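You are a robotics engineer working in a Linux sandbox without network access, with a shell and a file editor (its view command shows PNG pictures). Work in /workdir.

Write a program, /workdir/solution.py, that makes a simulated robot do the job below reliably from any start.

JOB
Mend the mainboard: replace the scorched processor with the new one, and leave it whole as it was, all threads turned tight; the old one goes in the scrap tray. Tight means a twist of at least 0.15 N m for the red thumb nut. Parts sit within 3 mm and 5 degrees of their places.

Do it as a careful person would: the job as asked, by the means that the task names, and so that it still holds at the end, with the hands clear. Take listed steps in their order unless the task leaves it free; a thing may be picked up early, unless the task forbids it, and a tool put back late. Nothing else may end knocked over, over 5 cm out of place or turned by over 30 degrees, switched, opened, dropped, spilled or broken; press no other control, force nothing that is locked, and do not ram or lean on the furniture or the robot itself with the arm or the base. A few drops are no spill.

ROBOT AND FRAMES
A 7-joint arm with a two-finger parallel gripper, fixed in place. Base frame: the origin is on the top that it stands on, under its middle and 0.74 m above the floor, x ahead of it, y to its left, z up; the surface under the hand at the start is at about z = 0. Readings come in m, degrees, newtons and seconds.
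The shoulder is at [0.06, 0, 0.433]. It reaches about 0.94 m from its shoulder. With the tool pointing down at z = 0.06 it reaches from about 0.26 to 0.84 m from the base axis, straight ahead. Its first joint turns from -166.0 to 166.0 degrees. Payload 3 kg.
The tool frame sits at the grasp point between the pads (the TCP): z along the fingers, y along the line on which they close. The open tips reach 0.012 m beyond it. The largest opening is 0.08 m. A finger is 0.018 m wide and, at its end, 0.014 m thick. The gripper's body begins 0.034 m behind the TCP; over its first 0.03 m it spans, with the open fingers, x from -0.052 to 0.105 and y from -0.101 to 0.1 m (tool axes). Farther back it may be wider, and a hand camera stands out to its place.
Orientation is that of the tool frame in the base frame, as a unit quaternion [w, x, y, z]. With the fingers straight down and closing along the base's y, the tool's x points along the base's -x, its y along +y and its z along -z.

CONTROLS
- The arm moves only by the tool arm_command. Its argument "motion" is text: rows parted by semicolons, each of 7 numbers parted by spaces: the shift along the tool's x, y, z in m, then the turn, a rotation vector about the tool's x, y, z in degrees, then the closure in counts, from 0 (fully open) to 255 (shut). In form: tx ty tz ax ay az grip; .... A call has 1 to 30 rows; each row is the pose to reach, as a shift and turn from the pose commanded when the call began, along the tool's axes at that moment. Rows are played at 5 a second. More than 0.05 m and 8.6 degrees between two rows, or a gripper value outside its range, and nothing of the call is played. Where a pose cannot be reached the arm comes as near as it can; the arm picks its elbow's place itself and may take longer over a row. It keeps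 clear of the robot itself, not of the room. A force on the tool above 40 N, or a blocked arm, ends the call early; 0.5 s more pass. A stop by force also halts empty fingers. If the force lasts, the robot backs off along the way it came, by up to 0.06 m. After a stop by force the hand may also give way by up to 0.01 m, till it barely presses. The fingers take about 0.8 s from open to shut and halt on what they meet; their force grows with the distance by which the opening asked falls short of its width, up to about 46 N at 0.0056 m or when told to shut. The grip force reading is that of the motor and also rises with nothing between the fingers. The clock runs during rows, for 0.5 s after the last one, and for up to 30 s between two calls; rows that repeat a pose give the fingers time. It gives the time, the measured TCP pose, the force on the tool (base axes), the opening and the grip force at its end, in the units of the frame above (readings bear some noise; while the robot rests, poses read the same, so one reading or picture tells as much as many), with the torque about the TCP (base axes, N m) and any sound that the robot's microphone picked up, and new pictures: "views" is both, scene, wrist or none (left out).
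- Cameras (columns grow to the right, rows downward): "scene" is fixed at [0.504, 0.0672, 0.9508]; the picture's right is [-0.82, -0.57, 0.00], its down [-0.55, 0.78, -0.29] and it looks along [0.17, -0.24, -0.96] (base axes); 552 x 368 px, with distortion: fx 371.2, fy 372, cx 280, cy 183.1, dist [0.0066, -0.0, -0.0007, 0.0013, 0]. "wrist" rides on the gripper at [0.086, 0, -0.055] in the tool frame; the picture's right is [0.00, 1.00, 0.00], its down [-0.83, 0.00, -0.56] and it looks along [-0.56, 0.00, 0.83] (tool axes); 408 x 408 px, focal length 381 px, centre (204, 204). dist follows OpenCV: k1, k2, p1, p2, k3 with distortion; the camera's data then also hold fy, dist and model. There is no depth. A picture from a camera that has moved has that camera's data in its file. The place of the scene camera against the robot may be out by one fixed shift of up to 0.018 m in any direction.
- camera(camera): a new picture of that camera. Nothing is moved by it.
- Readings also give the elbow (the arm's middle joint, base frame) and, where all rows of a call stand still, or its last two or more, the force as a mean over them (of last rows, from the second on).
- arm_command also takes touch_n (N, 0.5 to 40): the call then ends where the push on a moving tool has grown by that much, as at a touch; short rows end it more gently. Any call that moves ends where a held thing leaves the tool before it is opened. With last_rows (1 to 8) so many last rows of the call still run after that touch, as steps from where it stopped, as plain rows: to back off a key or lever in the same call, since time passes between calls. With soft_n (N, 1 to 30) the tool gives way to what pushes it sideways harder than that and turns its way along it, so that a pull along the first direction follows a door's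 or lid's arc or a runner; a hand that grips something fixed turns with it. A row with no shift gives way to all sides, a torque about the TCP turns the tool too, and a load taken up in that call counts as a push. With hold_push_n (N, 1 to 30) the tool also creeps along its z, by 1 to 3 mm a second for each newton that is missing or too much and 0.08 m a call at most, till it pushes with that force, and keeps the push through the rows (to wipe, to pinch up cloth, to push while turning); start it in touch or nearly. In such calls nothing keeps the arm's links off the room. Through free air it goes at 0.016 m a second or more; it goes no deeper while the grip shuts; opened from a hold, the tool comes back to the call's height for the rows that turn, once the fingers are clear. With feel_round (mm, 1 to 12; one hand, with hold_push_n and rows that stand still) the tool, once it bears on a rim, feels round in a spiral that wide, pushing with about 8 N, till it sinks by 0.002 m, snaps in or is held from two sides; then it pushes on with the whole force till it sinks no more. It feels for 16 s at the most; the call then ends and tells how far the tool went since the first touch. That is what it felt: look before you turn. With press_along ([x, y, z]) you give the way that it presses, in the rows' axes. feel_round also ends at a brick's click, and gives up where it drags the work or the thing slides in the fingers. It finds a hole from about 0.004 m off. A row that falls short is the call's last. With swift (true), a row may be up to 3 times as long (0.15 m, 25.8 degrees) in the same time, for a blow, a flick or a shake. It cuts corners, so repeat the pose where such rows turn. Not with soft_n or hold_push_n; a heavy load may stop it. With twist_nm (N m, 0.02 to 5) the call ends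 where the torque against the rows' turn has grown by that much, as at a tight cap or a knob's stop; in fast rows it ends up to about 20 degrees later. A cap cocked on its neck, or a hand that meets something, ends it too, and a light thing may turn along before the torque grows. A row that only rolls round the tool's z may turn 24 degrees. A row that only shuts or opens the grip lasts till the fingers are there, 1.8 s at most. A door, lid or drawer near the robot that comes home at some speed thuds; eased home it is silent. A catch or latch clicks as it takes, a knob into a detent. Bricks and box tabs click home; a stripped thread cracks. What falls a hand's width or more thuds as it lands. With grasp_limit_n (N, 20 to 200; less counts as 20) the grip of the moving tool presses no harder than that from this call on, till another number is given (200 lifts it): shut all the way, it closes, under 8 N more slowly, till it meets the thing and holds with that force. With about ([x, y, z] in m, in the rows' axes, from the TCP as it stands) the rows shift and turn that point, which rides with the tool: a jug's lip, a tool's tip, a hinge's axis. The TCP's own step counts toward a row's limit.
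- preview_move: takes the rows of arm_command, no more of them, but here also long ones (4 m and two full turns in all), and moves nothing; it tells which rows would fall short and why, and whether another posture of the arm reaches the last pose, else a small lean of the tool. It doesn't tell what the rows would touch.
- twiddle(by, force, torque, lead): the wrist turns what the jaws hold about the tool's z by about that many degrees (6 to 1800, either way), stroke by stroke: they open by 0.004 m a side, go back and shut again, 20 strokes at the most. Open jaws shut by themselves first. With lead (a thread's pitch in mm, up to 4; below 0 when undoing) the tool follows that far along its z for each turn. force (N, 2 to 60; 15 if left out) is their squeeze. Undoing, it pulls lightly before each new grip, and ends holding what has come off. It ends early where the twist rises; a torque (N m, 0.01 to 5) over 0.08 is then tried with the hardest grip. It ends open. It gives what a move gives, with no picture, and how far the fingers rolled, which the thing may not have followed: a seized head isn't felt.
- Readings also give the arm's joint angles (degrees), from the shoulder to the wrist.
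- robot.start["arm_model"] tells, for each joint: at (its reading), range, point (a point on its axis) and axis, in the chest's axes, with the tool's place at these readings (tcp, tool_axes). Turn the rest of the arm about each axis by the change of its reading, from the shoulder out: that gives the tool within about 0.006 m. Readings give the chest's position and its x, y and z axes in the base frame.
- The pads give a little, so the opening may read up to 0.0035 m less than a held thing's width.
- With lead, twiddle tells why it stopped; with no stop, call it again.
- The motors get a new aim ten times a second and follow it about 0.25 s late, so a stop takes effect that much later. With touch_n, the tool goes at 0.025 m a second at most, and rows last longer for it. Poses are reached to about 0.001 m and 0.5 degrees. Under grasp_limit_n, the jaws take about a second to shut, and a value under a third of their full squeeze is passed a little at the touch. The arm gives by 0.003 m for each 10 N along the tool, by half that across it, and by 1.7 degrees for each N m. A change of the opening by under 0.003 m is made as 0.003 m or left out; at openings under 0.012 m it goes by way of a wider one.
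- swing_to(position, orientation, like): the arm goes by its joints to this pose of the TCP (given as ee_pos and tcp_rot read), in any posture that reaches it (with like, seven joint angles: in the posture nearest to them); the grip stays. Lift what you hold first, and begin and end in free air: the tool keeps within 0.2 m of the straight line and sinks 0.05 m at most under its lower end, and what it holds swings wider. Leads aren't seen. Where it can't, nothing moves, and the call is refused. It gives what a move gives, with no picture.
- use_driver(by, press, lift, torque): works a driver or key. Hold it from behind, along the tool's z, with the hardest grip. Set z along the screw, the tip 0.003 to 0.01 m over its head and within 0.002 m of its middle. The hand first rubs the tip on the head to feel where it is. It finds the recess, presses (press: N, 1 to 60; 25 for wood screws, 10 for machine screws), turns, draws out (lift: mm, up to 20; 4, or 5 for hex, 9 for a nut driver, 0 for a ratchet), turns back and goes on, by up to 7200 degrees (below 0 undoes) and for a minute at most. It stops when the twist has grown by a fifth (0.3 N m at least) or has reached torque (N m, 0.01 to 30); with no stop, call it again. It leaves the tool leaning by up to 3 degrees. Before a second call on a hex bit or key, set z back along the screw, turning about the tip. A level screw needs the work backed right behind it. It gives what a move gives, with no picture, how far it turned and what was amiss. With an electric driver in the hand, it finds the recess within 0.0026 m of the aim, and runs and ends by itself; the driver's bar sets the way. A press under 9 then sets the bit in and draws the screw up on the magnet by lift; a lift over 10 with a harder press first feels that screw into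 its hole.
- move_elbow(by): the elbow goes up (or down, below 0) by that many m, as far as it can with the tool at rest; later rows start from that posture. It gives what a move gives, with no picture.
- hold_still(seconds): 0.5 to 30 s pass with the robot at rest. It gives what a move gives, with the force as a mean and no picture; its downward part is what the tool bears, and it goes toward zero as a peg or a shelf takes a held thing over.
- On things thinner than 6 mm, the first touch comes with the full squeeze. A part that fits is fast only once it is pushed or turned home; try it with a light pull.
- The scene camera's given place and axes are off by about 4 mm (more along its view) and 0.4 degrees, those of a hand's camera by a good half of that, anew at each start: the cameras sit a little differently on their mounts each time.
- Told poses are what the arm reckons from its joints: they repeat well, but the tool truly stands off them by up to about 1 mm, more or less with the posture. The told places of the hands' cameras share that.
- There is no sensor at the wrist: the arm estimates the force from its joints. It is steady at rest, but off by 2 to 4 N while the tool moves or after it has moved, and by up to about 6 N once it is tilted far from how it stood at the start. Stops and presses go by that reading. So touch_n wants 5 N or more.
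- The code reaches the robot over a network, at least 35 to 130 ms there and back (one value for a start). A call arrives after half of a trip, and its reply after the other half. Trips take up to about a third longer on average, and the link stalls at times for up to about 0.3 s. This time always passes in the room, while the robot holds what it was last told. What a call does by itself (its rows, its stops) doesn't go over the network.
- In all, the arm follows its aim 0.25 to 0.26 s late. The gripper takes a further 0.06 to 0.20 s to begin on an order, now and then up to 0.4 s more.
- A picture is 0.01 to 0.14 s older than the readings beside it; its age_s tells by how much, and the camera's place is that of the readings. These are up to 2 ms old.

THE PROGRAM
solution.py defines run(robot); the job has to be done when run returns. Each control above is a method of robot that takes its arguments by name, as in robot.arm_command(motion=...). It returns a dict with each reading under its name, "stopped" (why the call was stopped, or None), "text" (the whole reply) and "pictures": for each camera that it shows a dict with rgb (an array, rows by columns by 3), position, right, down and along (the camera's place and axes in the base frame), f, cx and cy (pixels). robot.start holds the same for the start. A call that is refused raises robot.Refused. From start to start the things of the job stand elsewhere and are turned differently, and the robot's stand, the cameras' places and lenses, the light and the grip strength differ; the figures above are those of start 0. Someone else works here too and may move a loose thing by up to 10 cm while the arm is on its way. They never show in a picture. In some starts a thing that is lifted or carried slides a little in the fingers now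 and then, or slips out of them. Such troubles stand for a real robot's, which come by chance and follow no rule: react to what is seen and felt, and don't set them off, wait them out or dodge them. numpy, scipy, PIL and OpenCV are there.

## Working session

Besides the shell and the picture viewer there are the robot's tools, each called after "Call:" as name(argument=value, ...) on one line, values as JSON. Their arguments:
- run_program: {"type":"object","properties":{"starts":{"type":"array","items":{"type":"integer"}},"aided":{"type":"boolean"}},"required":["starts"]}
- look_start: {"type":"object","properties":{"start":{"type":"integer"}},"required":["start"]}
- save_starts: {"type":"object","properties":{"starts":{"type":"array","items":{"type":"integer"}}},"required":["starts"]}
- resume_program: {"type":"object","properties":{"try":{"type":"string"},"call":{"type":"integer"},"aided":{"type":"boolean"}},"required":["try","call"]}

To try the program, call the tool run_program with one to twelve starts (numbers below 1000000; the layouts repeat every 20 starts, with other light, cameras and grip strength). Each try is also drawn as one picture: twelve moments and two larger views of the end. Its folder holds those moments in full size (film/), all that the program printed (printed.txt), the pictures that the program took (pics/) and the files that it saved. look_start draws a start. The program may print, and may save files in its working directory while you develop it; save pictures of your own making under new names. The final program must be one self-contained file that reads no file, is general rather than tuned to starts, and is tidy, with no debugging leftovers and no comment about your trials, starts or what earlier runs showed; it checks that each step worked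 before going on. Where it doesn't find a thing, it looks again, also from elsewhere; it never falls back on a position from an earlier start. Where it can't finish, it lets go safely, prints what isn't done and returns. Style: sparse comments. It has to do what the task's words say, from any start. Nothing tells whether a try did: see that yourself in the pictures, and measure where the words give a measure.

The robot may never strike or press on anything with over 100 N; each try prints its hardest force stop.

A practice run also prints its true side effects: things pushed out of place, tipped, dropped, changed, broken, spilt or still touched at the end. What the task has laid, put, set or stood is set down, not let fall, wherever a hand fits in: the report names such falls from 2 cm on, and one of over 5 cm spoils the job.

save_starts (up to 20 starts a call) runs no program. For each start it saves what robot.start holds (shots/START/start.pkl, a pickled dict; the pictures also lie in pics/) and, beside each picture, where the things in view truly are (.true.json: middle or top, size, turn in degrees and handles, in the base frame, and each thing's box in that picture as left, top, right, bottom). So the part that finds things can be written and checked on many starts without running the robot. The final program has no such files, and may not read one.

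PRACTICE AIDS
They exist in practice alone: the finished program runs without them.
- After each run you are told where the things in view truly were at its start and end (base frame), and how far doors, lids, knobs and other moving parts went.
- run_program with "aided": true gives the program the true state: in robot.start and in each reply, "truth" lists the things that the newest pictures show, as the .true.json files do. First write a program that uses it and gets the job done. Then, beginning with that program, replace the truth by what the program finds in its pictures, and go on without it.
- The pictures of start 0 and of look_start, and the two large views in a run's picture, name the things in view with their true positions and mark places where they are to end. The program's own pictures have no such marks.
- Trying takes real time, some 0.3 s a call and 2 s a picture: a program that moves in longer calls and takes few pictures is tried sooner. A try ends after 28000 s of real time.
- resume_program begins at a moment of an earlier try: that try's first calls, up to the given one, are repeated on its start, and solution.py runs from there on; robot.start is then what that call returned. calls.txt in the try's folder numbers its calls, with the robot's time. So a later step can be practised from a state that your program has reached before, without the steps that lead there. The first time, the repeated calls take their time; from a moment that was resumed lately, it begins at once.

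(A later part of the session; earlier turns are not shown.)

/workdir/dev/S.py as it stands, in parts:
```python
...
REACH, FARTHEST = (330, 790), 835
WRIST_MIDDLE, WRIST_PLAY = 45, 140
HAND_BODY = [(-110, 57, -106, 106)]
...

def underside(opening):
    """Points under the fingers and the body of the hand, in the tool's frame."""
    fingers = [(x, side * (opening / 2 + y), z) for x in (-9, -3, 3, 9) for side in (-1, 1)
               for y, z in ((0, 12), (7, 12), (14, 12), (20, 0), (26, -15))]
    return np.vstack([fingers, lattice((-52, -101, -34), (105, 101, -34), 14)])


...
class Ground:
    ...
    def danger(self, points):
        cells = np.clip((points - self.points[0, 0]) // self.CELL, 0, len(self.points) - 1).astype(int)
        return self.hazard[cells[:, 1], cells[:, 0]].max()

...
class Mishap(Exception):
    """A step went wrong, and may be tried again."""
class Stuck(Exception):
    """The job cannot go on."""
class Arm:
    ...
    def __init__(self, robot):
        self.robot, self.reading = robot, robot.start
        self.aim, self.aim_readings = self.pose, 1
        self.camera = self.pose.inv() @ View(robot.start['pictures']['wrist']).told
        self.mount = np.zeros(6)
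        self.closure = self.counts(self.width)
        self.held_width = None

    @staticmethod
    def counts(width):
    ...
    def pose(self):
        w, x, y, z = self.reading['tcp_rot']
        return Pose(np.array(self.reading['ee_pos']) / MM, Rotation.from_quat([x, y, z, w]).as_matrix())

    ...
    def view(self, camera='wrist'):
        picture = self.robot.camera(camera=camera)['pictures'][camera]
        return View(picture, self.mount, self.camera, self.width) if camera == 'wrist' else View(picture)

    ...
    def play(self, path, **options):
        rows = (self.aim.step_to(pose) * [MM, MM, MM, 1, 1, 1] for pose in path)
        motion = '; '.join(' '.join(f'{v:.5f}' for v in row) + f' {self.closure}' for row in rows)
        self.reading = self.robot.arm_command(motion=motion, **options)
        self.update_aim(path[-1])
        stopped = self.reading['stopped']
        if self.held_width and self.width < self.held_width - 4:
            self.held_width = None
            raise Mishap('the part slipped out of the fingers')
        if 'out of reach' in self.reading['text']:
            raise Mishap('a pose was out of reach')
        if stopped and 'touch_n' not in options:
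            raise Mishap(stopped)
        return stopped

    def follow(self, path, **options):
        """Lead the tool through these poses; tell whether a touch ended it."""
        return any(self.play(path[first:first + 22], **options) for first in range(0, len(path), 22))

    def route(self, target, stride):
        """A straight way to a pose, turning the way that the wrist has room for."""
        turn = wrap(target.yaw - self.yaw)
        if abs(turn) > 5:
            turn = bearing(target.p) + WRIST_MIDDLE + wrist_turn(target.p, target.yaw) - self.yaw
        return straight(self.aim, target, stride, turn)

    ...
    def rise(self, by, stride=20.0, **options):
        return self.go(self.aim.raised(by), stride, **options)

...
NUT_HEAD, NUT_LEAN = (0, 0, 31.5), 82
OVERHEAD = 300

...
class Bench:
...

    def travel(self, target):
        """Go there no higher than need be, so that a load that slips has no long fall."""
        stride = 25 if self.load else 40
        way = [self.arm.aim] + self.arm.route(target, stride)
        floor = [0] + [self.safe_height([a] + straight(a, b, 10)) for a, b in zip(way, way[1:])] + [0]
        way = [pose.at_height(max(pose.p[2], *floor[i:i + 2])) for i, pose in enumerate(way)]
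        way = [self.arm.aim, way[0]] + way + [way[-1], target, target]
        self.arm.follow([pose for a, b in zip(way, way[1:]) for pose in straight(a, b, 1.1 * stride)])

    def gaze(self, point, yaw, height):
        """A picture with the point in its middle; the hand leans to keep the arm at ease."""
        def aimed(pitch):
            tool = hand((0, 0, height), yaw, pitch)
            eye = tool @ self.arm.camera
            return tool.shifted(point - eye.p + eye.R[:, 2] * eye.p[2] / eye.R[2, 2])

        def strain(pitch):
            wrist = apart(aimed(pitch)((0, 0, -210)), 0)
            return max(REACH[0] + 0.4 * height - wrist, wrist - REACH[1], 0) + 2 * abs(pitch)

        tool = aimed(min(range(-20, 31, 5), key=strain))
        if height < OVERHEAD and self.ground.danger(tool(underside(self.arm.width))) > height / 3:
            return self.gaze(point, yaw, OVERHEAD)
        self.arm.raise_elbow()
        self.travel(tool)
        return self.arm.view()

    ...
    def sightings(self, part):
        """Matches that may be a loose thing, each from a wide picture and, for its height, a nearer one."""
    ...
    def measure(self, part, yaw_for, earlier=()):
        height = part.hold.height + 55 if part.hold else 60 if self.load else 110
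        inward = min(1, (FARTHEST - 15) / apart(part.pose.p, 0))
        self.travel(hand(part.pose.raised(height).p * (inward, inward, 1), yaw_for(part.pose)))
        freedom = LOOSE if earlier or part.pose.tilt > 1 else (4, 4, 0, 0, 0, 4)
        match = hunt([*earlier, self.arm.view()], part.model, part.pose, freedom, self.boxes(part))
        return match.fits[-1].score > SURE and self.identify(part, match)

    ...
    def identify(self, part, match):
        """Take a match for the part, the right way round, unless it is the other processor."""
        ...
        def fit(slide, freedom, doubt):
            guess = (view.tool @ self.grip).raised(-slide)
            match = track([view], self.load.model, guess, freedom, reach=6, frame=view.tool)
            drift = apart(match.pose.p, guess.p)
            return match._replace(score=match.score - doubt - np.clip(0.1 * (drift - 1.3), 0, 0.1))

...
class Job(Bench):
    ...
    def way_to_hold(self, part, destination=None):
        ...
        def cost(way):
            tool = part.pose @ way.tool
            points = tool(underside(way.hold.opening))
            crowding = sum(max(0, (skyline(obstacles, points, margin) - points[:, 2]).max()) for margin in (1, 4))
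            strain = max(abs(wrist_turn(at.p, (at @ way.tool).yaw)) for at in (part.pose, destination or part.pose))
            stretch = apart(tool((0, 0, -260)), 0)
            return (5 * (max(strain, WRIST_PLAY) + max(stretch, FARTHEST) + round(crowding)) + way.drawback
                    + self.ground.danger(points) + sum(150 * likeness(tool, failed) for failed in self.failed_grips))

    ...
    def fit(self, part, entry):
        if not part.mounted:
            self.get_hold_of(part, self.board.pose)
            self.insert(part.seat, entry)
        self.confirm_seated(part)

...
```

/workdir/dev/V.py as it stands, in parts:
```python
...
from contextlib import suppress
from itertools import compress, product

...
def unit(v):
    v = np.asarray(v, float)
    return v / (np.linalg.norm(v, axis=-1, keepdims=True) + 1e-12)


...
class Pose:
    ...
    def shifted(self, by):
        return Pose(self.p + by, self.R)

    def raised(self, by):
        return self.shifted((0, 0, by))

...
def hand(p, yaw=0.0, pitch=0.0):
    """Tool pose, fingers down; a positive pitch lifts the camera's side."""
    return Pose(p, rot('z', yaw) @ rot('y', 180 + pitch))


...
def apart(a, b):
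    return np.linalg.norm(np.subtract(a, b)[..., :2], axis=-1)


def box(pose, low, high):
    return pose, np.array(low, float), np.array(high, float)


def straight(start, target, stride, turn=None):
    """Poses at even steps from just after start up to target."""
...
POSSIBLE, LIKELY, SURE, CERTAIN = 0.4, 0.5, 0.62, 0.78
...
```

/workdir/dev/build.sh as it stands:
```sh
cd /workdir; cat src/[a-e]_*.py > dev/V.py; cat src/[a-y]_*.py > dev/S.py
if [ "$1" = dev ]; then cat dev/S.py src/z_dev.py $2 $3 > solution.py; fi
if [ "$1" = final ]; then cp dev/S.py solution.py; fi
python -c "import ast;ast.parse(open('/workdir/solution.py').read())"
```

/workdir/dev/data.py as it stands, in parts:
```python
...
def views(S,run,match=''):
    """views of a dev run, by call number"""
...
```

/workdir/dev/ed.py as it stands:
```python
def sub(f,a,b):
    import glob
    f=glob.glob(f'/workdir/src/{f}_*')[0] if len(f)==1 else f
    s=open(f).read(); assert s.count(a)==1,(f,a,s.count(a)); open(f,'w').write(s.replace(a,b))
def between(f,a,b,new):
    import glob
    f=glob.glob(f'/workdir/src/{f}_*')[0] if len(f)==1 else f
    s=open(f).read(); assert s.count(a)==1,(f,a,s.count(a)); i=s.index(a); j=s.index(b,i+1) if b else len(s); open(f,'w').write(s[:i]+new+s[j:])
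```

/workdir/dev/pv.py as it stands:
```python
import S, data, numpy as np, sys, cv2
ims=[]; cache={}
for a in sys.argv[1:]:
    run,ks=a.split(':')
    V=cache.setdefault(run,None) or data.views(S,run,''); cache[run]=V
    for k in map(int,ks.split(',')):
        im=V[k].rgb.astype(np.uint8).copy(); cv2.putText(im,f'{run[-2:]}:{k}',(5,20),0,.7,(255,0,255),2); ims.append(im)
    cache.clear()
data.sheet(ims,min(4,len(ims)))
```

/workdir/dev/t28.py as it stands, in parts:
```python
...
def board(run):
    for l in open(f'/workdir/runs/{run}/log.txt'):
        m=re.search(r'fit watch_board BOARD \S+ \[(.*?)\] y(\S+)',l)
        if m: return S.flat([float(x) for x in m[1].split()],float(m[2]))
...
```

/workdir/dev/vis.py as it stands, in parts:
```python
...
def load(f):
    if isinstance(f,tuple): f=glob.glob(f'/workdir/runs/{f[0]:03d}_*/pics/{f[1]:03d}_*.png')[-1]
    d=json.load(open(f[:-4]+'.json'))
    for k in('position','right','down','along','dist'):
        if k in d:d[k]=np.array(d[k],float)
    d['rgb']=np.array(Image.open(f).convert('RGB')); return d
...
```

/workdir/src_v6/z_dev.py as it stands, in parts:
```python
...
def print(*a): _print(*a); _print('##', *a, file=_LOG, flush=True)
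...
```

```bash
cd /workdir && awk '/FORCED DROP cooler/{f=1} f' runs/022_start129/log.txt | grep -v "PIC" | sed 's/remove_cooler>get_hold_of>//' | grep -v "fit \(search\|cross_bearing\) COOLER 0.[345]" | head -50 | cut -c1-175; cd dev; grep "PIC" ../runs/022_start129/log.txt | grep "cooler.*locate" | head -8 | cut -c1-120
```

```text
## Mishap: FORCED DROP cooler
122 t584 recover>jaws  [ 709.7 -209.3   75.6] y-17.1 tl1.5 F[-0.5, 0.3, 0.0] Tz0.02 w72.8/0.0 q3,7 -10,-7 
123 t585 pick>jaws  [ 709.7 -209.3   75.5] y-17.1 tl1.5 F[-0.6, 0.3, 0.0] Tz0.02 w63.8/0.1 q3,7 -10,-7 
124 t587 pick>locate>sightings>wide_views>gaze>travel  [ 628.2 -184.6  178.1] y-16.2 tl1.5 F[1.5, 0.3, -0.3] Tz-0.2 w63.8/0.1 q3,7 -10,-10 
      T finned cooler [ 665. -218.   41.] 177.0 92 [0.012, 0.07]
      T scorched processor [ 630. -253.   24.] -180.0 0 [0.022, 0.027]
      fit search COOLER 0.71/114 [ 777.05 -241.58   32.13] y173.46 tl54.7 d [-3.27  1.36  2.24 -0.55 -0.41  0.54] *5/6 first 0.62
      fit search COOLER 0.83/94 [674.08 -77.04  30.3 ] y23.34 tl54.4 d [ 0.99 -0.36  0.54 -0.01 -0.6  -0.95] *1/6 first 0.48
126 t620 pick>locate>sightings>gaze>travel  [684.4 -23.  195.9] y-76.4 tl0.2 F[0.3, -1.2, 1.4] Tz-0.05 w63.8/0.1 q3,7 -21,62 
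128 t628 pick>locate>sightings>gaze>raise_elbow {'by': 0.2} [684.1 -23.5 195.4] y-76.4 tl0.2 F[0.8, -0.9, 0.6] Tz-0.11 w63.8/0.0 q3,7 -10,69 out of reach, approached as far as
129 t631 pick>locate>sightings>gaze>travel  [ 780.8 -168.7  197.6] y-76.1 tl4.7 F[0.2, 0.2, 0.1] Tz0.0 w63.8/0.0 q3,7 -13,61 
131 t641 pick>locate>sightings>gaze>travel  [ 655.7 -191.1  192.3] y-76.2 tl0.3 F[-0.6, 0.0, 0.6] Tz0.02 w63.8/0.0 q3,7 -12,51 
133 t655 pick>locate>sightings>wide_views>gaze>travel  [ 515.1 -151.9  369.8] y-16.8 tl0.3 F[1.2, 0.3, -1.0] Tz0.02 w63.8/0.0 q3,7 -10,-0 
      fit search COOLER 0.85/61 [ 858.23 -424.53   23.1 ] y1.50 tl51.2 d [-3.34 -1.38 -1.41 20.92 -3.93  1.98] *3/6 first 0.48
      fit search COOLER 0.92/131 [ 788.82 -119.93   35.49] y162.56 tl47.2 d [-6.26 -2.28  8.38  4.44 -7.48 -5.29] *5/6 first 0.72
      fit search COOLER 0.62/200 [ 608.82 -253.53   38.04] y-0.73 tl58.5 d [-5.23  3.43  6.66 -4.17  3.46  1.04] *0/6 first 0.62
      fit search COOLER 0.88/131 [673.41 -91.67  35.41] y0.46 tl57.7 d [-6.15 -1.62  4.33  0.72  2.73  0.48] *0/6 first 0.88
      fit search COOLER 0.87/108 [ 875.27 -418.73   30.29] y47.98 tl55.9 d [-0.74  1.14 -0.06  0.75 -3.97  0.33] *4/6 first 0.78
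135 t688 pick>locate>sightings>gaze>travel  [797.1 -67.7 204. ] y-76.8 tl0.2 F[0.9, 0.0, 1.0] Tz-0.01 w63.8/0.0 q3,7 -9,67 
137 t697 pick>locate>sightings>gaze>travel  [684.3 -39.5 200.3] y-76.7 tl0.1 F[0.7, 1.0, 0.6] Tz0.03 w63.8/0.0 q3,7 -10,68 
      fit cross_bearing COOLER 0.29/267 [708.72 -66.74  -1.56] y52.08 tl31.9 d [-0.45 -0.21 -2.14 -0.29 -1.76  1.17] *1/23 first 0.26
      fit cross_bearing COOLER 0.29/266 [721.17 -61.53  -6.08] y48.75 tl33.9 d [ 1.47 -6.49 -1.92  5.49 -2.95 -0.92] *24/25 first 0.28
139 t704 pick>locate>sightings>gaze>travel  [ 619.8 -200.7  202. ] y-76.7 tl0.3 F[1.7, 0.4, 0.0] Tz-0.02 w63.8/0.0 q3,7 -13,50 
141 t718 pick>locate>sightings>wide_views>gaze>travel  [700.7 -54.  300.2] y-86.4 tl0.3 F[1.3, -0.4, 0.0] Tz0.03 w63.8/0.0 q3,7 -13,77 
      fit search COOLER 0.62/256 [ 663.38 -231.01   26.77] y175.71 tl0.0 d [-0.32 -0.82  0.07  0.    0.   -1.91] *0/1 first 0.62
      fit search COOLER 0.63/33 [ 905.41 -471.48   14.4 ] y105.10 tl9.4 d [ -0.26  -0.07  -0.04   5.37 -18.18  -5.2 ] *4/6 first 0.47
      fit search COOLER 0.78/31 [ 904.74 -473.68   25.17] y-74.64 tl34.3 d [-1.09 -4.27  6.06  5.53 -6.24 -0.88] *0/6 first 0.78
      fit search COOLER 0.88/131 [ 663.18 -222.33   33.57] y-98.14 tl51.1 d [-2.48  2.74  5.06 -3.48  4.45 -1.56] *0/6 first 0.88
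      fit search COOLER 0.84/75 [ 876.85 -475.93   36.65] y27.86 tl55.1 d [-4.61  4.88  6.6  -1.17 -3.59 -1.96] *4/6 first 0.44
      fit search COOLER 0.71/144 [ 845.28 -192.28   27.94] y-43.77 tl55.1 d [ 2.69  1.72 -2.08 -0.06 -1.85  6.53] *2/6 first 0.70
143 t752 pick>locate>sightings>gaze>travel  [ 612.8 -219.8  200.7] y-26.3 tl0.2 F[1.2, -0.2, 0.8] Tz-0.09 w63.8/0.0 q3,7 -4,3 
      fit cross_bearing COOLER 0.65/175 [ 661.12 -241.61   10.04] y-98.45 tl50.9 d [ 0.4  -0.74 -2.89 -0.08  1.22 -0.28] *5/23 first 0.57
      fit cross_bearing COOLER 0.66/167 [ 654.52 -244.98    5.02] y-100.87 tl51.0 d [ 3.25  1.74 -3.74  0.51  0.14 -3.19] *15/25 first 0.62
      fit cross_bearing COOLER 0.66/167 [ 654.52 -244.98    5.02] y-100.87 tl51.0 d [ 3.25  1.74 -3.74  0.51  0.14 -3.19] *0/5 first 0.66
145 t766 pick>locate>sightings>gaze>travel  [ 781.4 -183.4  193.9] y-26.7 tl5.1 F[1.2, 0.0, 0.6] Tz-0.04 w63.8/0.1 q3,7 -4,12 
147 t778 pick>locate>sightings>gaze>travel  [791.9 -90.2 194.1] y-26.5 tl0.3 F[1.5, -1.1, 0.8] Tz-0.13 w63.8/0.1 q3,7 -3,18 
149 t792 pick>locate>measure>travel  [ 806.9 -121.5   91.3] y131.1 tl0.2 F[0.5, -0.4, 0.9] Tz-0.15 w63.8/0.1 q3,7 22,-129 
150 t794 pick>locate>measure>travel  [ 810.1 -127.5   70.7] y162.2 tl0.1 F[1.0, 0.7, 0.5] Tz-0.09 w63.8/0.1 q3,7 26,-160 
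      fit measure COOLER 0.46/210 [ 839.68 -140.16   -5.77] y-17.81 tl62.8 d [ 0.59  0.68 -1.36  0.55  1.39  0.73] *9/25 first 0.43
152 t797 pick>locate>sightings>wide_views>gaze>raise_elbow {'by': 0.2} [ 809.9 -127.5   70.7] y162.2 tl0.1 F[1.0, -0.4, -0.6] Tz-0.11 w63.8/0.0 q3,7 22,-161 out of reach, appr
153 t801 pick>locate>sightings>wide_views>gaze>travel  [ 665.6 -359.4  300. ] y73.4 tl0.4 F[1.1, 0.3, 0.3] Tz-0.01 w63.8/0.2 q3,7 9,-101 
      fit search COOLER 0.64/270 [ 663.35 -215.13   16.45] y-179.33 tl20.4 d [ 0.13  0.71  0.67 -5.36  1.71  1.32] *3/6 first 0.58
      fit search COOLER 0.66/269 [ 663.2  -216.3    28.45] y-179.26 tl37.2 d [-0.59 -5.36  8.56 -6.99  2.98  2.94] *3/6 first 0.49
      fit search COOLER 0.78/126 [ 839.   -175.53   33.76] y-108.79 tl50.1 d [ 3.12 -4.38  5.61  4.99 -0.64 -8.51] *5/6 first 0.71
      fit search COOLER 0.95/196 [ 663.02 -215.41   27.07] y-179.15 tl54.3 d [-0.34  2.2  -2.65  0.85  1.85  2.27] *3/6 first 0.67
      fit search COOLER 0.62/134 [ 812.26 -271.47   27.36] y40.28 tl52.0 d [ 2.9   1.12 -1.49  1.4  -2.79 -2.67] *0/6 first 0.62
155 t834 pick>locate>sightings>gaze>travel  [ 612.3 -205.6  193.1] y13.4 tl0.3 F[1.4, -0.4, 0.2] Tz0.08 w63.8/0.0 q3,7 -0,-34 
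      fit cross_bearing COOLER 0.68/234 [ 662.92 -203.98   11.  ] y-177.21 tl54.3 d [-1.38 -2.15  0.98 -0.    0.91  0.68] *4/23 first 0.59
      fit cross_bearing COOLER 0.67/232 [ 671.17 -204.19   11.01] y-177.89 tl54.5 d [-0.26  0.13 -0.15  0.14  0.   -0.4 ] *11/25 first 0.65
      fit cross_bearing COOLER 0.62/237 [ 664.15 -205.01   12.38] y178.94 tl52.6 d [ -0.7    1.81  -2.76 -15.46  -1.21  -0.54] *4/23 first 0.44
125 PIC wrist remove_cooler>get_hold_of>pick>locate>sightings>wide_views>gaze>view
127 PIC wrist remove_cooler>get_hold_of>pick>locate>sightings>gaze>view
130 PIC wrist remove_cooler>get_hold_of>pick>locate>sightings>gaze>view
132 PIC wrist remove_cooler>get_hold_of>pick>locate>sightings>gaze>view
134 PIC wrist remove_cooler>get_hold_of>pick>locate>sightings>wide_views>gaze>view
136 PIC wrist remove_cooler>get_hold_of>pick>locate>sightings>gaze>view
138 PIC wrist remove_cooler>get_hold_of>pick>locate>sightings>gaze>view
140 PIC wrist remove_cooler>get_hold_of>pick>locate>sightings>gaze>view
```

```bash
cd /workdir/dev && python pv.py 022_start129:125 022_start129:132 022_start129:144 022_start134:137 022_start127:123 022_start134:145; grep -B8 "FORCED DROP cooler" ../runs/022_start129/log.txt | cut -c1-200 | tail -5
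```

```text
118 t576 remove_cooler>get_hold_of>pick>close_on>feel {'touch_n': 5} [ 630.  -251.6   46.1] y0.3 tl0.1 F[1.0, -0.3, 0.8] Tz-0.06 w64.4/0.0 q3,7 -5,-30 
119 t578 remove_cooler>get_hold_of>pick>take>grasp {'grasp_limit_n': 35} [ 629.8 -251.5   46.4] y0.3 tl0.2 F[1.3, -0.3, 1.0] Tz-0.09 w51.7/34.8 q3,7 -5,-30 
120 t580 remove_cooler>get_hold_of>pick>take>rise {'touch_n': 12} [ 630.3 -251.3   61.8] y0.3 tl0.1 F[0.3, 0.2, -1.9] Tz0.06 w51.7/35.0 q3,7 -6,-30 
121 t582 remove_cooler>park>set_down>travel  [ 709.8 -209.3   75.9] y-17.3 tl1.4 F[0.1, -8.2, 20.3] Tz0.12 w64.7/3.8 q3,7 -10,-7 
## Mishap: FORCED DROP cooler
```

View /workdir/pics/m.png

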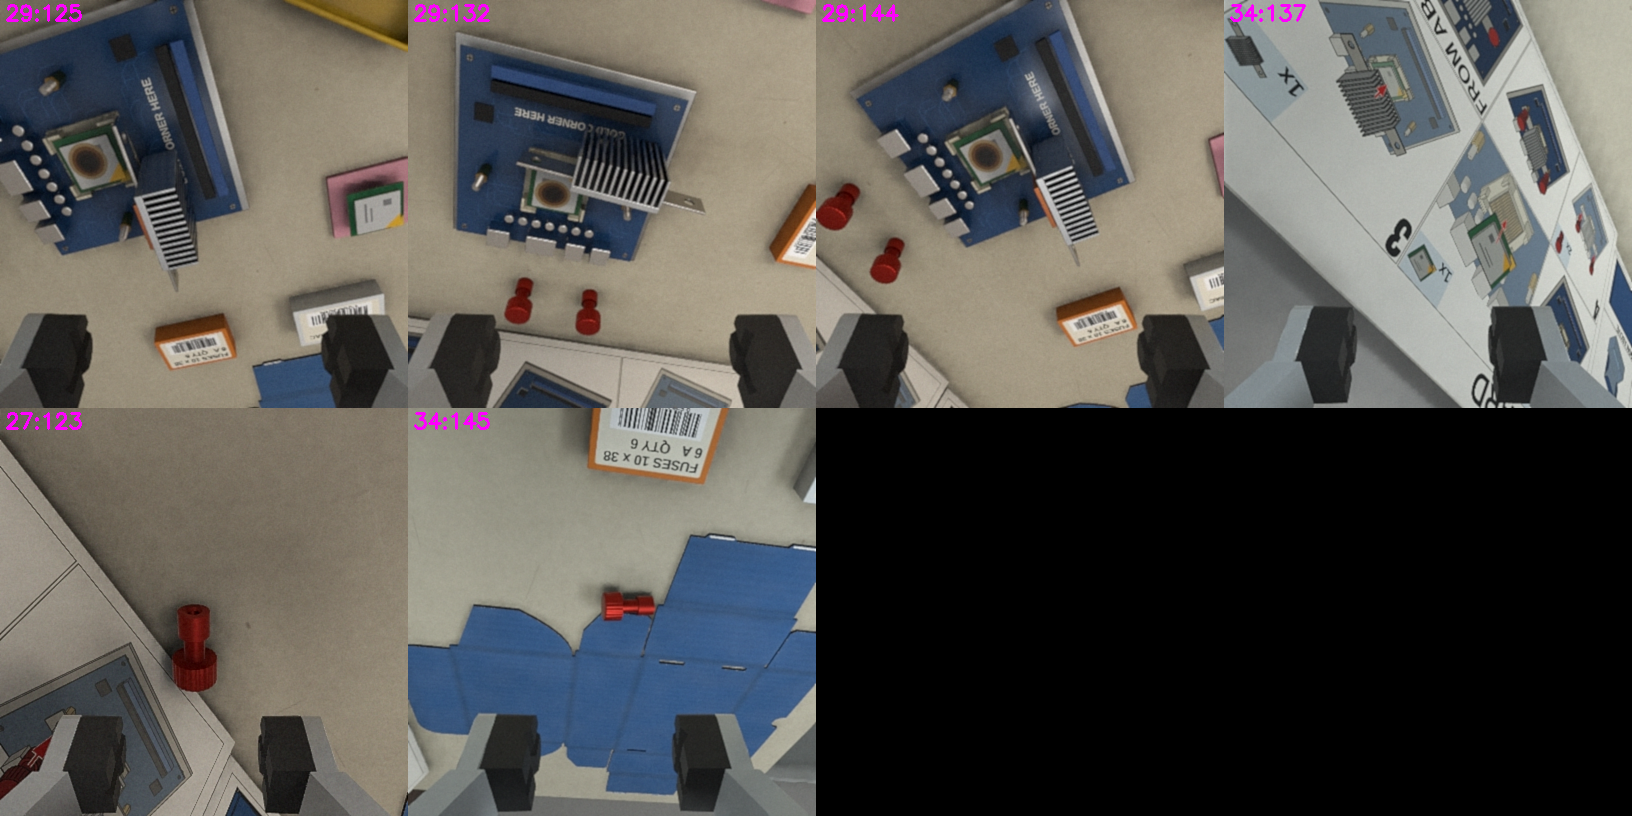

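```bash
cd /workdir/dev && cat > e43.py <<'EOF'
from ed import *
sub('a',"def box(pose, low, high):",'''def excess(p, centre, radius):
    """By how much, and which way, a point lies outside a circle on the bench."""
    return unit(np.subtract(p, centre) * [1, 1, 0]) * max(0, apart(p, centre) - radius)


def box(pose, low, high):''')
sub('f',"WRIST_MIDDLE, WRIST_PLAY = 45, 140","WRIST, WRIST_MIDDLE, WRIST_PLAY = (0, 0, -260), 45, 140")
sub('f',"def underside(opening):",'''def reachable(tool):
    return tool.shifted(-excess(tool(WRIST), 0, FARTHEST - 15))


def underside(opening):''')
sub('i',"stretch = apart(tool((0, 0, -260)), 0)","stretch = apart(tool(WRIST), 0)")
sub('h',"OVERHEAD = 300","OVERHEAD, WORK_RADIUS = 300, 220")
sub('h',"way = [self.arm.aim] + self.arm.route(target, stride)","way = [self.arm.aim, *map(reachable, self.arm.route(target, stride)[:-1]), target]")
sub('h','''        """A picture with the point in its middle; the hand leans to keep the arm at ease."""''','''        """A picture of a point; the hand leans to keep the arm at ease, and stays near the board."""''')
sub('h',"""        if height < OVERHEAD and self.ground.danger""","""        if self.board.pose:
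            tool = tool.shifted(-excess(tool.p, self.board.pose.p, WORK_RADIUS))
        if height < OVERHEAD and self.ground.danger""")
sub('h',"""        self.travel(tool)
        return self.arm.view()""","""        self.travel(reachable(tool))
        return self.arm.view()""")
sub('h',"""        inward = min(1, (FARTHEST - 15) / apart(part.pose.p, 0))
        self.travel(hand(part.pose.raised(height).p * (inward, inward, 1), yaw_for(part.pose)))
""","""        self.travel(reachable(hand(part.pose.raised(height).p, yaw_for(part.pose))))
""")
sub('g',"""        self.held_width = None

    @staticmethod""","""        self.held_width, self.knocks = None, 0

    @staticmethod""")
sub('g',"""            raise Mishap(stopped)
""","""            self.knocks += 1
            raise Stuck('the arm keeps meeting something') if self.knocks > 2 else Mishap(stopped)
""")
EOF
python e43.py; sh build.sh; cd ..; grep -h "## Mishap: stopped" runs/0[12]*/log.txt | sed 's/row [0-9]*//; s/[0-9]* N//' | cut -c1-110 | sort | uniq -c; grep -c "## Mishap: stopped" runs/0[12]*/log.txt | grep -v ":0"
```

```text
     27 ## Mishap: stopped in : the force on the tool passed its limit at  (the readings are from after the stop); the
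runs/015_start50/log.txt:3
runs/016_start66/log.txt:5
runs/017_start69/log.txt:10
runs/022_start134/log.txt:9
```

```bash
cd /workdir; for r in 015_start50 016_start66 017_start69; do grep "force on the tool passed" runs/$r/log.txt | grep -v "^##" | head -4 | cut -c1-175; done
```

```text
145 t628 remove_cooler>get_hold_of>pick>locate>sightings>gaze>travel  [ 435.4 -549.6  188. ] y-114.2 tl1.5 F[-1.4, 5.3, 1.3] Tz0.24 w63.6/0.1 q3,7 -25,42 stops so far: 1, the 
165 t677 remove_cooler>get_hold_of>pick>locate>sightings>gaze>travel  [ 501.2 -536.4  158.4] y-97.5 tl0.7 F[-1.2, 4.1, 3.4] Tz0.16 w63.7/0.1 q3,7 1,47 stops so far: 2, the har
180 t716 remove_cooler>get_hold_of>pick>locate>sightings>gaze>travel  [ 503.3 -567.1  207.2] y-112.0 tl1.5 F[0.2, 4.9, 2.4] Tz0.17 w60.1/0.2 q3,7 -6,56 stops so far: 3, the ha
53 t272 remove_nut>get_hold_of>pick>close_on>travel  [ 312.6 -341.    64.6] y-103.2 tl12.0 F[1.0, 0.2, 5.4] Tz-0.14 w36.3/1.0 q3,7 -21,51 stops so far: 1, the hardest at 53 N 
56 t277 remove_nut>get_hold_of>pick>close_on>travel  [ 311.2 -330.9   65.3] y-102.2 tl7.1 F[-1.4, -0.1, 1.3] Tz0.16 w36.3/0.1 q3,7 -12,47 stops so far: 2, the hardest at 53 N 
59 t281 remove_nut>get_hold_of>pick>close_on>travel  [ 310.5 -332.    65.1] y-101.3 tl7.9 F[0.8, 0.1, 1.7] Tz0.01 w36.3/0.0 q3,7 -14,47 stops so far: 3, the hardest at 53 N | 
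62 t285 remove_nut>get_hold_of>pick>close_on>travel  [ 311.6 -331.1   65.1] y-101.5 tl7.9 F[0.7, 1.2, 2.4] Tz0.07 w36.3/0.0 q3,7 -14,48 stops so far: 4, the hardest at 53 N | 
228 t932 remove_cooler>get_hold_of>pick>locate>measure>travel  [ 562.5 -531.7  187.7] y-121.6 tl0.6 F[0.7, 1.8, 1.0] Tz0.09 w64.2/0.0 q3,7 -33,58 stops so far: 1, the hardest 
250 t1104 remove_cooler>get_hold_of>pick>locate>sightings>wide_views>gaze>travel  [ 491.1 -558.7  328.4] y-34.8 tl0.3 F[-0.5, -2.9, -0.4] Tz0.02 w64.5/0.0 q3,7 -6,-19 stops so
270 t1270 remove_cooler>get_hold_of>pick>locate>measure>travel  [ 647.4 -492.7  169. ] y-41.8 tl0.4 F[0.3, 1.0, -0.6] Tz-0.05 w64.5/0.1 q3,7 -8,-2 stops so far: 3, the hardest
275 t1326 remove_cooler>get_hold_of>pick>locate>measure>travel  [ 552.1 -525.5  192.9] y-21.6 tl1.0 F[-0.8, -0.6, -0.6] Tz-0.09 w64.5/0.0 q3,7 -5,-27 stops so far: 4, the hard
```

```bash
cd /workdir/dev && cat > e44.py <<'EOF'
from ed import *
sub('a',"from itertools import compress, product","from itertools import compress, groupby, product")
sub('h',"""        self.arm.follow([pose for a, b in zip(way, way[1:]) for pose in straight(a, b, 1.1 * stride)])
""","""        path = [pose for a, b in zip(way, way[1:]) for pose in straight(a, b, 1.1 * stride)]
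        for clear, poses in groupby(path, self.in_the_clear):
            if clear:
                self.arm.follow(list(poses))
            elif self.arm.follow(list(poses), touch_n=12):
                self.arm.rise(30)
                raise Mishap('the hand met something on its way')
""")
sub('h',"""    def travel(self, target):""","""    def in_the_clear(self, tool):
        return not self.ground or self.ground.danger(tool(underside(self.arm.width))) < tool.p[2] / 3

    def travel(self, target):""")
sub('h',"if height < OVERHEAD and self.ground.danger(tool(underside(self.arm.width))) > height / 3:","if height < OVERHEAD and not self.in_the_clear(tool):")
EOF
python e44.py; sh build.sh; cd ..; awk '/FORCED DROP first/{f=1} f' runs/022_start128/log.txt | grep "##\|T red\|TOUCH\|left the" | sed 's/remove_nut>get_hold_of>//' | head -60 | cut -c1-165
```

```text
## Mishap: FORCED DROP first nut
      T red thumb nut [ 485. -336.   27.] 53.0 98 [0.01, 0.044]
54 t280 pick>close_on>feel {'touch_n': 5} [ 486.7 -336.6   38.4] y-110.8 tl0.3 F[1.2, 0.9, 1.2] Tz0.08 w50.2/0.3 q3,7 2,75 stopped in row 12: TOUCH now lies on the r
55 t282 pick>close_on>feel {'touch_n': 5} [ 486.5 -336.5   38.4] y-110.8 tl0.2 F[1.9, 2.4, 0.4] Tz-0.07 w50.2/0.0 q3,7 1,75 stopped in row 4: TOUCH now lies on the r
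58 t286 pick>take>rise {'touch_n': 12} [ 486.1 -336.3   52.8] y-110.7 tl0.3 F[3.5, 0.2, -2.1] Tz-0.01 w20.9/0.1 q3,7 1,75 stopped in row 7: the held thing left the t
## Mishap: the part slipped out of the fingers
      T red thumb nut [ 490. -337.   27.] 49.0 99 [0.01, 0.045]
70 t329 pick>close_on>feel {'touch_n': 5} [ 486.8 -350.8   41.2] y-111.0 tl45.2 F[2.0, -0.8, -0.1] Tz-0.05 w50.0/0.1 q3,7 25,41 stopped in row 3: TOUCH now lies on t
71 t331 pick>close_on>feel {'touch_n': 5} [ 486.9 -350.9   41.1] y-110.9 tl45.0 F[2.9, 1.4, 0.9] Tz-0.06 w49.9/0.1 q3,7 25,41 stopped in row 4: TOUCH now lies on the
## Mishap: the hand met something beside the first nut
78 t345 pick>close_on>feel {'touch_n': 7} [ 498.1 -349.1   65. ] y-19.1 tl31.6 F[1.8, -1.9, 2.3] Tz-0.14 w36.4/0.1 q3,7 23,-10 stopped in row 5: TOUCH now lies on th
79 t346 pick>close_on>feel {'touch_n': 5} [ 497.8 -348.5   65.2] y-19.1 tl31.7 F[2.7, -1.6, 1.9] Tz-0.19 w36.4/0.3 q3,7 23,-10 stopped in row 5: TOUCH now lies on th
## Mishap: the hand met something beside the first nut
86 t362 pick>close_on>feel {'touch_n': 5} [ 491.5 -337.9   38.5] y-110.5 tl0.2 F[3.1, -0.5, 1.7] Tz-0.02 w50.2/0.0 q3,7 1,75 stopped in row 11: TOUCH now lies on the
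87 t363 pick>close_on>feel {'touch_n': 5} [ 491.6 -337.5   38.4] y-110.5 tl0.1 F[2.9, -1.1, 0.9] Tz-0.02 w50.2/0.0 q3,7 1,75 stopped in row 3: TOUCH now lies on the 
      T red thumb nut [ 531. -304.   98.] -110.0 99 [0.081, 0.115]
      T red thumb nut [ 530. -304.   93.] 160.0 99 [0.076, 0.11]
98 t386 stand_up>set_down>feel {'touch_n': 5} [ 529.7 -305.    78.7] y0.1 tl0.1 F[2.2, 0.5, 1.1] Tz-0.04 w38.5/25.4 q3,7 21,-8 stopped in row 17: TOUCH now lies on t
      T red thumb nut [ 530. -301.   63.] -164.0 82 [0.046, 0.081]
      T red thumb nut [ 530. -292.  102.] -163.0 81 [0.084, 0.119]
      T red thumb nut [ 530. -308.   89.] -165.0 82 [0.071, 0.106]
125 t468 stand_up>take_anew>set_down>feel {'touch_n': 5} [ 530.8 -322.8   71.3] y89.8 tl2.5 F[1.3, 0.1, 0.6] Tz-0.14 w21.1/26.0 q3,7 30,-96 stopped in row 16: TOUCH 
126 t469 stand_up>take_anew>set_down>feel {'touch_n': 5} [ 530.9 -323.    71.3] y89.8 tl2.5 F[1.2, 1.2, 0.5] Tz-0.18 w21.1/25.9 q3,7 30,-96 stopped in row 4: TOUCH n
      T red thumb nut [ 530. -304.   95.] -119.0 1 [0.076, 0.114]
135 t486 stand_up>set_down>feel {'touch_n': 5} [ 529.7 -299.2   89.8] y90.3 tl53.9 F[-0.6, 0.4, 1.7] Tz0.0 w21.1/26.7 q3,7 4,-24 stopped in row 20: TOUCH now lies on
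      T red thumb nut [ 529. -305.   73.] -119.0 0 [0.054, 0.092]
      T red thumb nut [ 566. -426.   62.] -119.0 0 [0.043, 0.081]
150 t518 remove_nut>park>set_down>feel {'touch_n': 5} [ 568.8 -427.6   33.1] y-90.2 tl0.2 F[1.7, 0.0, 1.2] Tz-0.02 w21.2/26.7 q3,7 0,51 stopped in row 17: TOUCH now 
## Done: take off the first nut
      T red thumb nut [ 568. -426.   19.] -118.0 0 [0.0, 0.038]
      T red thumb nut [ 580. -303.   53.] 5.0 0 [0.034, 0.072]
      T red thumb nut [ 580. -303.   55.] -163.0 0 [0.036, 0.074]
## Mishap: FORCED DROP second nut
      T red thumb nut [ 702. -219.   10.] -164.0 82 [-0.008, 0.027]
194 t771 stand_up>over_board>travel  [ 617.9 -261.8   69.1] y55.0 tl7.6 F[2.7, -0.2, -1.7] Tz-0.12 w16.6/0.0 q3,7 20,-72 stopped in row 9: the held thing left the to
## Mishap: the part slipped out of the fingers
      T red thumb nut [ 683. -283.   10.] -131.0 81 [-0.007, 0.027]
206 t801 pick>close_on>feel {'touch_n': 7} [ 688.9 -279.7   33.2] y45.3 tl15.1 F[0.5, 1.3, 1.4] Tz-0.26 w49.7/0.1 q3,7 -5,-56 stopped in row 10: TOUCH now lies on th
207 t802 pick>close_on>feel {'touch_n': 5} [ 689.7 -279.9   33. ] y45.3 tl15.0 F[3.2, 2.7, 2.1] Tz-0.11 w49.7/0.2 q3,7 -5,-56 stopped in row 4: TOUCH now lies on the
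## Mishap: the hand met something beside the second nut
      T red thumb nut [ 531. -316.  104.] -180.0 91 [0.089, 0.12]
      T red thumb nut [ 531. -298.   89.] -174.0 82 [0.071, 0.107]
223 t834 stand_up>take_anew>set_down>feel {'touch_n': 5} [ 531.1 -289.6   70.9] y89.6 tl9.1 F[2.9, -1.4, 0.9] Tz-0.12 w20.9/25.9 q3,7 18,-118 stopped in row 17: TOUC
      T red thumb nut [ 531. -304.   96.] -153.0 1 [0.077, 0.115]
232 t851 stand_up>set_down>feel {'touch_n': 5} [ 530.4 -308.2   90.9] y90.4 tl28.0 F[3.0, 0.1, 2.1] Tz0.1 w21.1/25.8 q3,7 26,-134 stopped in row 15: TOUCH now lies o
233 t852 stand_up>set_down>feel {'touch_n': 5} [ 530.4 -308.5   90.9] y90.3 tl28.1 F[2.7, 0.6, 2.7] Tz0.14 w21.1/26.3 q3,7 26,-134 stopped in row 4: TOUCH now lies o
      T red thumb nut [ 531. -304.   73.] -153.0 0 [0.054, 0.092]
      T red thumb nut [ 663. -280.   62.] 140.0 0 [0.043, 0.081]
247 t879 remove_nut>park>set_down>feel {'touch_n': 5} [ 661.4 -281.4   33.2] y30.1 tl0.3 F[2.2, -0.6, 0.7] Tz0.09 w21.2/26.9 q3,7 0,-55 stopped in row 16: TOUCH now 
248 t880 remove_nut>park>set_down>feel {'touch_n': 5} [ 661.5 -281.    33.2] y30.1 tl0.3 F[1.4, -1.3, 2.0] Tz0.02 w21.2/26.6 q3,7 0,-55 stopped in row 4: TOUCH now l
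## Done: take off the second nut
      T red thumb nut [ 662. -280.   19.] 140.0 0 [0.0, 0.038]
265 t913 remove_cooler>park>set_down>feel {'touch_n': 5} [ 667.1 -390.6   20.6] y-74.5 tl0.1 F[2.0, 0.9, 1.5] Tz-0.25 w51.8/31.7 q3,7 -18,30 stopped in row 15: TOUCH
## Done: lift off the cooler
## Mishap: FORCED DROP scorched processor
## Mishap: FORCED DROP scorched processor
## Done: put the scorched processor in the scrap tray
## Mishap: FORCED DROP new processor
378 t1183 fit>get_hold_of>pick>close_on>feel {'touch_n': 5} [ 607.9 -184.3   13.1] y92.1 tl0.2 F[2.1, 0.9, 1.0] Tz-0.03 w46.6/0.1 q3,7 35,-71 stopped in row 14: TOUC
379 t1184 fit>get_hold_of>pick>close_on>feel {'touch_n': 5} [ 607.9 -184.3   13.1] y92.1 tl0.2 F[1.1, 1.3, 2.1] Tz-0.09 w46.6/0.3 q3,7 35,-71 stopped in row 4: TOUCH
```

```bash
cd /workdir/dev && cat > e45.py <<'EOF'
from ed import *
between('h',"        try:\n            for sighting in self.sightings","        raise Stuck(f'the {part.name} is nowhere",'''        for sighting in self.sightings(part):
            needed = CERTAIN if self.ground.danger(sighting.pose(part.model.hull)) > 30 else LIKELY
            try:
                if sighting.fits[-1].score > needed and self.identify(part, sighting) \\
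                        and self.measure(part, yaw_for, [fit.view for fit in sighting.fits[1:]]):
                    last_known, part.lost = part.pose, False
                    return
            finally:
                part.pose = last_known
''')
EOF
python e45.py; sh build.sh; cat > moved.py <<'EOF'
import json,glob,sys,numpy as np
for d in sorted(glob.glob(f'/workdir/runs/{sys.argv[1]}_*')):
    L=json.load(open(d+'/views.json')); seen=[]
    for n,l in L.items():
        for t in l.get('truth') or []:
            if 'centre' not in t or t['name'] in('processor','finned cooler','red thumb nut','scorched processor','mainboard'): continue
            c=np.array(t['centre'])*1e3
            m=[s for s in seen if s[0]==t['name'] and np.linalg.norm(s[1]-c)<(35 if t['name'] not in('scrap tray','chip stand') else 150) and abs(s[1][2]-c[2])<3]
            if not m: seen.append([t['name'],c,n]); continue
            s=m[0]
            if np.linalg.norm(s[1]-c)>1.8: print(d[-12:],t['name'],s[1],'->',c,'calls',s[2],n,l['where'][:60]); s[1]=c
            s[2]=n
EOF
python moved.py 021; python moved.py 019
```

```text
021_start106 scrap tray [518. -76.  11.] -> [520. -77.  11.] calls 123 131 scrap_old>in_tray>locate>measure>view
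021_start113 scrap tray [617. -84.  11.] -> [617. -86.  11.] calls 129 136 scrap_old>in_tray>locate>measure>view
021_start114 scrap tray [ 371. -260.   11.] -> [ 374. -261.   11.] calls 117 125 scrap_old>in_tray>locate>measure>view
021_start117 scrap tray [ 591. -126.   11.] -> [ 593. -128.   11.] calls 116 124 scrap_old>in_tray>locate>measure>view
021_start118 scrap tray [ 605. -143.   11.] -> [ 608. -142.   11.] calls 118 126 scrap_old>in_tray>locate>measure>view
019_start108 scrap tray [ 440. -144.   11.] -> [ 443. -144.   11.] calls 144 152 scrap_old>in_tray>locate>measure>view
```

```bash
cd /workdir/dev && python moved.py 022; python - <<'EOF'
import json
for r in ('021_start108','022_start128','022_start123'):
    L=json.load(open(f'/workdir/runs/{r}/views.json')); last=None
    for n,l in L.items():
        for t in l.get('truth') or []:
            if t['name']=='leaflet':
                c=t.get('centre') or t.get('middle')
                if .4<c[0]<.7:
                    if c!=last: print(r,prev if last else '',n,c,l['where'][:70])
                    last=c; prev=n
EOF
```

```text
022_start123 leaflet [ 560. -589.  133.] -> [ 560. -594.  133.] calls 238 248 remove_cooler>get_hold_of>pick>locate>sightings>wide_views>g
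022_start125 orange fuse carton [ 835. -250.    9.] -> [ 832. -248.    9.] calls 238 250 fit>get_hold_of>pick>locate>sightings>wide_views>gaze>view
022_start127 leaflet [ 610. -539.  133.] -> [ 609. -549.  133.] calls 123 131 remove_nut>get_hold_of>pick>locate>measure>view
022_start128 leaflet [ 558. -591.  133.] -> [ 572. -604.  133.] calls 475 478 fit>get_hold_of>pick>locate>measure>view
022_start128 leaflet [ 990. -597.  133.] -> [ 992. -597.  133.] calls 475 478 fit>get_hold_of>pick>locate>measure>view
022_start136 orange fuse carton [ 785. -350.    9.] -> [ 787. -350.    9.] calls 177 187 remove_cooler>get_hold_of>pick>locate>sightings>wide_views>g
022_start136 scrap tray [ 543. -187.   11.] -> [ 541. -184.   11.] calls 214 223 scrap_old>in_tray>locate>measure>view
021_start108  7 [0.558, -0.591, 0.133] survey>view
022_start128  7 [0.558, -0.591, 0.133] survey>view
022_start128 475 478 [0.572, -0.604, 0.133] fit>get_hold_of>pick>locate>measure>view
022_start123  7 [0.56, -0.589, 0.133] survey>view
022_start123 238 248 [0.56, -0.594, 0.133] remove_cooler>get_hold_of>pick>locate>sightings>wide_views>gaze>view
```

```bash
cd /workdir && grep -v "fit search\|fit cross" runs/022_start128/log.txt | awk '/^46[0-9] /{f=1} f' | head -48 | cut -c1-185
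```

```text
460 t1431 fit>insert>park>release>jaws  [ 680.8 -385.1   21.2] y-0.1 tl0.3 F[2.1, 1.6, 0.5] Tz-0.19 w63.9/0.0 q3,7 4,-29 
461 t1432 fit>insert>park>release>rise  [ 680.2 -384.9   55.8] y-0.1 tl0.4 F[2.1, 2.1, -0.8] Tz-0.18 w63.9/0.1 q3,7 4,-29 
## Mishap: the cooler needs a new grip
462 t1436 fit>get_hold_of>pick>locate>measure>travel  [ 681.8 -385.7   74.7] y-90.0 tl0.2 F[2.5, 3.0, -1.3] Tz-0.07 w63.9/0.3 q3,7 -12,51 
463 PIC wrist fit>get_hold_of>pick>locate>measure>view
      T finned cooler [ 681. -385.   14.] 90.0 0 [0.0, 0.027]
      fit measure COOLER 0.71/223 [ 682.27 -385.94   -0.21] y-90.19 tl0.0 d [ 0.25  0.44  0.    0.   -0.   -0.28] *0/25 first 0.71
464 t1438 fit>get_hold_of>pick>close_on  [ 682.2 -385.9   69.8] y-89.8 tl0.2 F[3.0, -0.3, -0.4] Tz0.03 w63.9/0.1 q3,7 -12,51 
465 t1441 fit>get_hold_of>pick>close_on>feel {'touch_n': 7} [ 681.9 -385.5   32.2] y-89.8 tl0.2 F[3.2, 0.9, 0.2] Tz-0.08 w63.9/0.1 q3,7 -11,51 
466 t1444 fit>get_hold_of>pick>close_on>feel {'touch_n': 5} [ 682.2 -386.    19.2] y-90.4 tl0.2 F[2.8, 0.0, 0.5] Tz-0.01 w63.9/0.1 q3,7 -11,51 
467 t1445 fit>get_hold_of>pick>take>grasp {'grasp_limit_n': 35} [ 682.3 -386.1   19.4] y-90.4 tl0.2 F[2.7, 0.2, 0.3] Tz-0.04 w51.8/30.9 q3,7 -11,51 
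468 t1447 fit>get_hold_of>pick>take>rise {'touch_n': 12} [ 681.9 -386.1   34.8] y-90.4 tl0.2 F[2.9, -0.6, -2.8] Tz-0.08 w51.8/31.8 q3,7 -11,51 
469 t1451 fit>insert>over_board>travel  [ 531.6 -304.7   82.1] y-0.1 tl0.5 F[1.4, -1.0, 0.2] Tz-0.12 w63.9/0.1 q3,7 4,-27 
## Mishap: FORCED DROP cooler
470 t1452 recover>jaws  [ 531.6 -304.7   82.1] y-0.2 tl0.5 F[0.9, -0.7, 0.1] Tz-0.1 w71.8/0.0 q3,7 4,-27 
471 t1453 fit>get_hold_of>pick>jaws  [ 531.6 -304.7   82. ] y-0.2 tl0.5 F[1.2, -0.8, -0.1] Tz-0.11 w63.9/0.2 q3,7 4,-27 
472 t1455 fit>get_hold_of>pick>locate>sightings>wide_views>gaze>travel  [ 461.4 -263.4  190.3] y-29.7 tl0.2 F[1.8, 1.7, -0.9] Tz0.03 w63.9/0.0 q3,7 -0,-4 
473 PIC wrist fit>get_hold_of>pick>locate>sightings>wide_views>gaze>view
      T finned cooler [ 548. -324.   39.] -179.0 12 [0.02, 0.058]
474 t1488 fit>get_hold_of>pick>locate>sightings>gaze>travel  [ 661.5 -436.5  190.7] y-89.6 tl0.2 F[2.4, 1.0, -0.1] Tz-0.07 w63.9/0.1 q3,7 -10,49 
475 PIC wrist fit>get_hold_of>pick>locate>sightings>gaze>view
476 t1502 fit>get_hold_of>pick>locate>measure>travel  [ 661.4 -478.2   92. ] y69.1 tl0.2 F[1.9, -0.5, 0.6] Tz-0.17 w63.9/0.1 q3,7 15,-100 
477 t1504 fit>get_hold_of>pick>locate>measure>travel  [ 663.2 -484.1   78.1] y92.8 tl1.4 F[1.1, 5.9, 2.4] Tz-0.34 w63.9/0.0 q3,7 18,-123 
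478 PIC wrist fit>get_hold_of>pick>locate>measure>view
      fit measure COOLER 0.50/213 [ 687.95 -502.71   -1.79] y3.15 tl56.9 d [ 1.13 -0.89 -3.27  4.67 -3.71  1.87] *22/25 first 0.40
479 t1510 fit>get_hold_of>pick>locate>sightings>gaze>travel  [ 569.9 -308.1  175.2] y-66.1 tl0.4 F[3.3, 1.9, 0.1] Tz-0.16 w63.9/0.1 q3,7 -8,29 
480 t1512 fit>get_hold_of>pick>locate>sightings>gaze>travel  [ 556.8 -281.6  189.6] y-89.6 tl0.1 F[1.5, 1.8, 0.8] Tz0.06 w63.9/0.0 q3,7 -13,52 
481 PIC wrist fit>get_hold_of>pick>locate>sightings>gaze>view
482 t1526 fit>get_hold_of>pick>locate>measure>travel  [ 549.3 -322.5  101.9] y1.1 tl0.1 F[3.3, 1.5, 0.4] Tz-0.17 w63.9/0.1 q3,7 5,-29 
483 PIC wrist fit>get_hold_of>pick>locate>measure>view
      fit measure COOLER 0.94/234 [ 549.31 -322.55   25.91] y1.38 tl11.3 d [-0.02 -0.32 -0.34  0.58 -0.13  0.13] *0/1 first 0.94
484 t1530 fit>get_hold_of>pick>close_on>travel  [ 548.7 -336.3   95.2] y1.4 tl11.1 F[2.3, -0.3, 1.7] Tz-0.17 w63.9/0.1 q3,7 13,-40 
485 t1532 fit>get_hold_of>pick>close_on>feel {'touch_n': 7} [ 549.8 -329.    58. ] y1.6 tl11.4 F[2.2, 0.9, 1.3] Tz0.01 w63.9/0.0 q3,7 13,-40 
486 t1536 fit>get_hold_of>pick>close_on>feel {'touch_n': 5} [ 549.  -326.7   46.5] y1.3 tl11.3 F[0.9, -0.6, 1.9] Tz-0.11 w63.7/0.1 q3,7 12,-40 
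487 t1537 fit>get_hold_of>pick>take>grasp {'grasp_limit_n': 35} [ 549.  -326.1   46.6] y1.2 tl11.5 F[0.2, 0.9, 2.1] Tz-0.13 w52.0/31.2 q3,7 12,-39 
488 t1539 fit>get_hold_of>pick>take>rise {'touch_n': 12} [ 549.3 -326.8   60.8] y1.2 tl11.4 F[3.7, 0.6, -2.4] Tz0.01 w52.0/31.0 q3,7 13,-39 
489 t1541 fit>insert>over_board>travel  [ 531.1 -305.2   83.7] y-0.0 tl0.4 F[2.7, -0.8, -1.9] Tz-0.16 w52.0/31.5 q3,7 4,-28 
490 PIC wrist fit>insert>over_board>view
      T finned cooler [ 530. -305.   76.] 179.0 1 [0.062, 0.09]
      fit watch_board BOARD 0.97/190 [ 531.43 -304.64   -0.21] y0.20 tl0.0 d [0.06 0.05 0.   0.   0.   0.13] *0/1 first 0.97
      fit watch_load COOLER 0.76/155 [ 531.36 -305.91   62.06] y-0.96 tl0.2 d [ 0.36 -0.71  0.35 -0.05 -0.    1.09] grip [ 0.06 -0.75 21.34] *0/20 first 0.76
491 t1543 fit>insert  [ 531.4 -304.7   70.4] y0.8 tl0.3 F[3.4, 1.0, -0.8] Tz-0.22 w52.0/30.6 q3,7 4,-28 
492 t1544 fit>insert>feel {'touch_n': 7} [ 531.4 -303.7   60.6] y0.8 tl0.5 F[2.5, -1.1, -1.7] Tz-0.16 w52.0/31.4 q3,7 3,-28 
493 t1548 fit>insert>feel {'touch_n': 5} [ 531.6 -303.6   47.7] y1.3 tl0.3 F[0.2, 1.7, 0.9] Tz-0.11 w52.0/31.1 q3,7 3,-28 stopped in row 17: TOUCH now lies on the row's line, as far alo
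494 t1549 fit>insert>release>jaws  [ 531.6 -303.7   47.6] y1.3 tl0.3 F[0.7, 1.6, 0.4] Tz-0.11 w64.1/0.1 q3,7 3,-28 
495 t1550 fit>insert>release>rise  [ 531.9 -303.4   82.6] y1.3 tl0.3 F[1.0, 1.1, 0.3] Tz-0.07 w64.1/0.1 q3,7 4,-29 
496 t1554 fit>confirm_seated>over_board>travel  [ 531.4 -305.1  101.7] y-89.8 tl0.1 F[3.8, 0.9, 0.3] Tz-0.18 w64.1/0.1 q3,7 -13,42 
497 PIC wrist fit>confirm_seated>over_board>view
```

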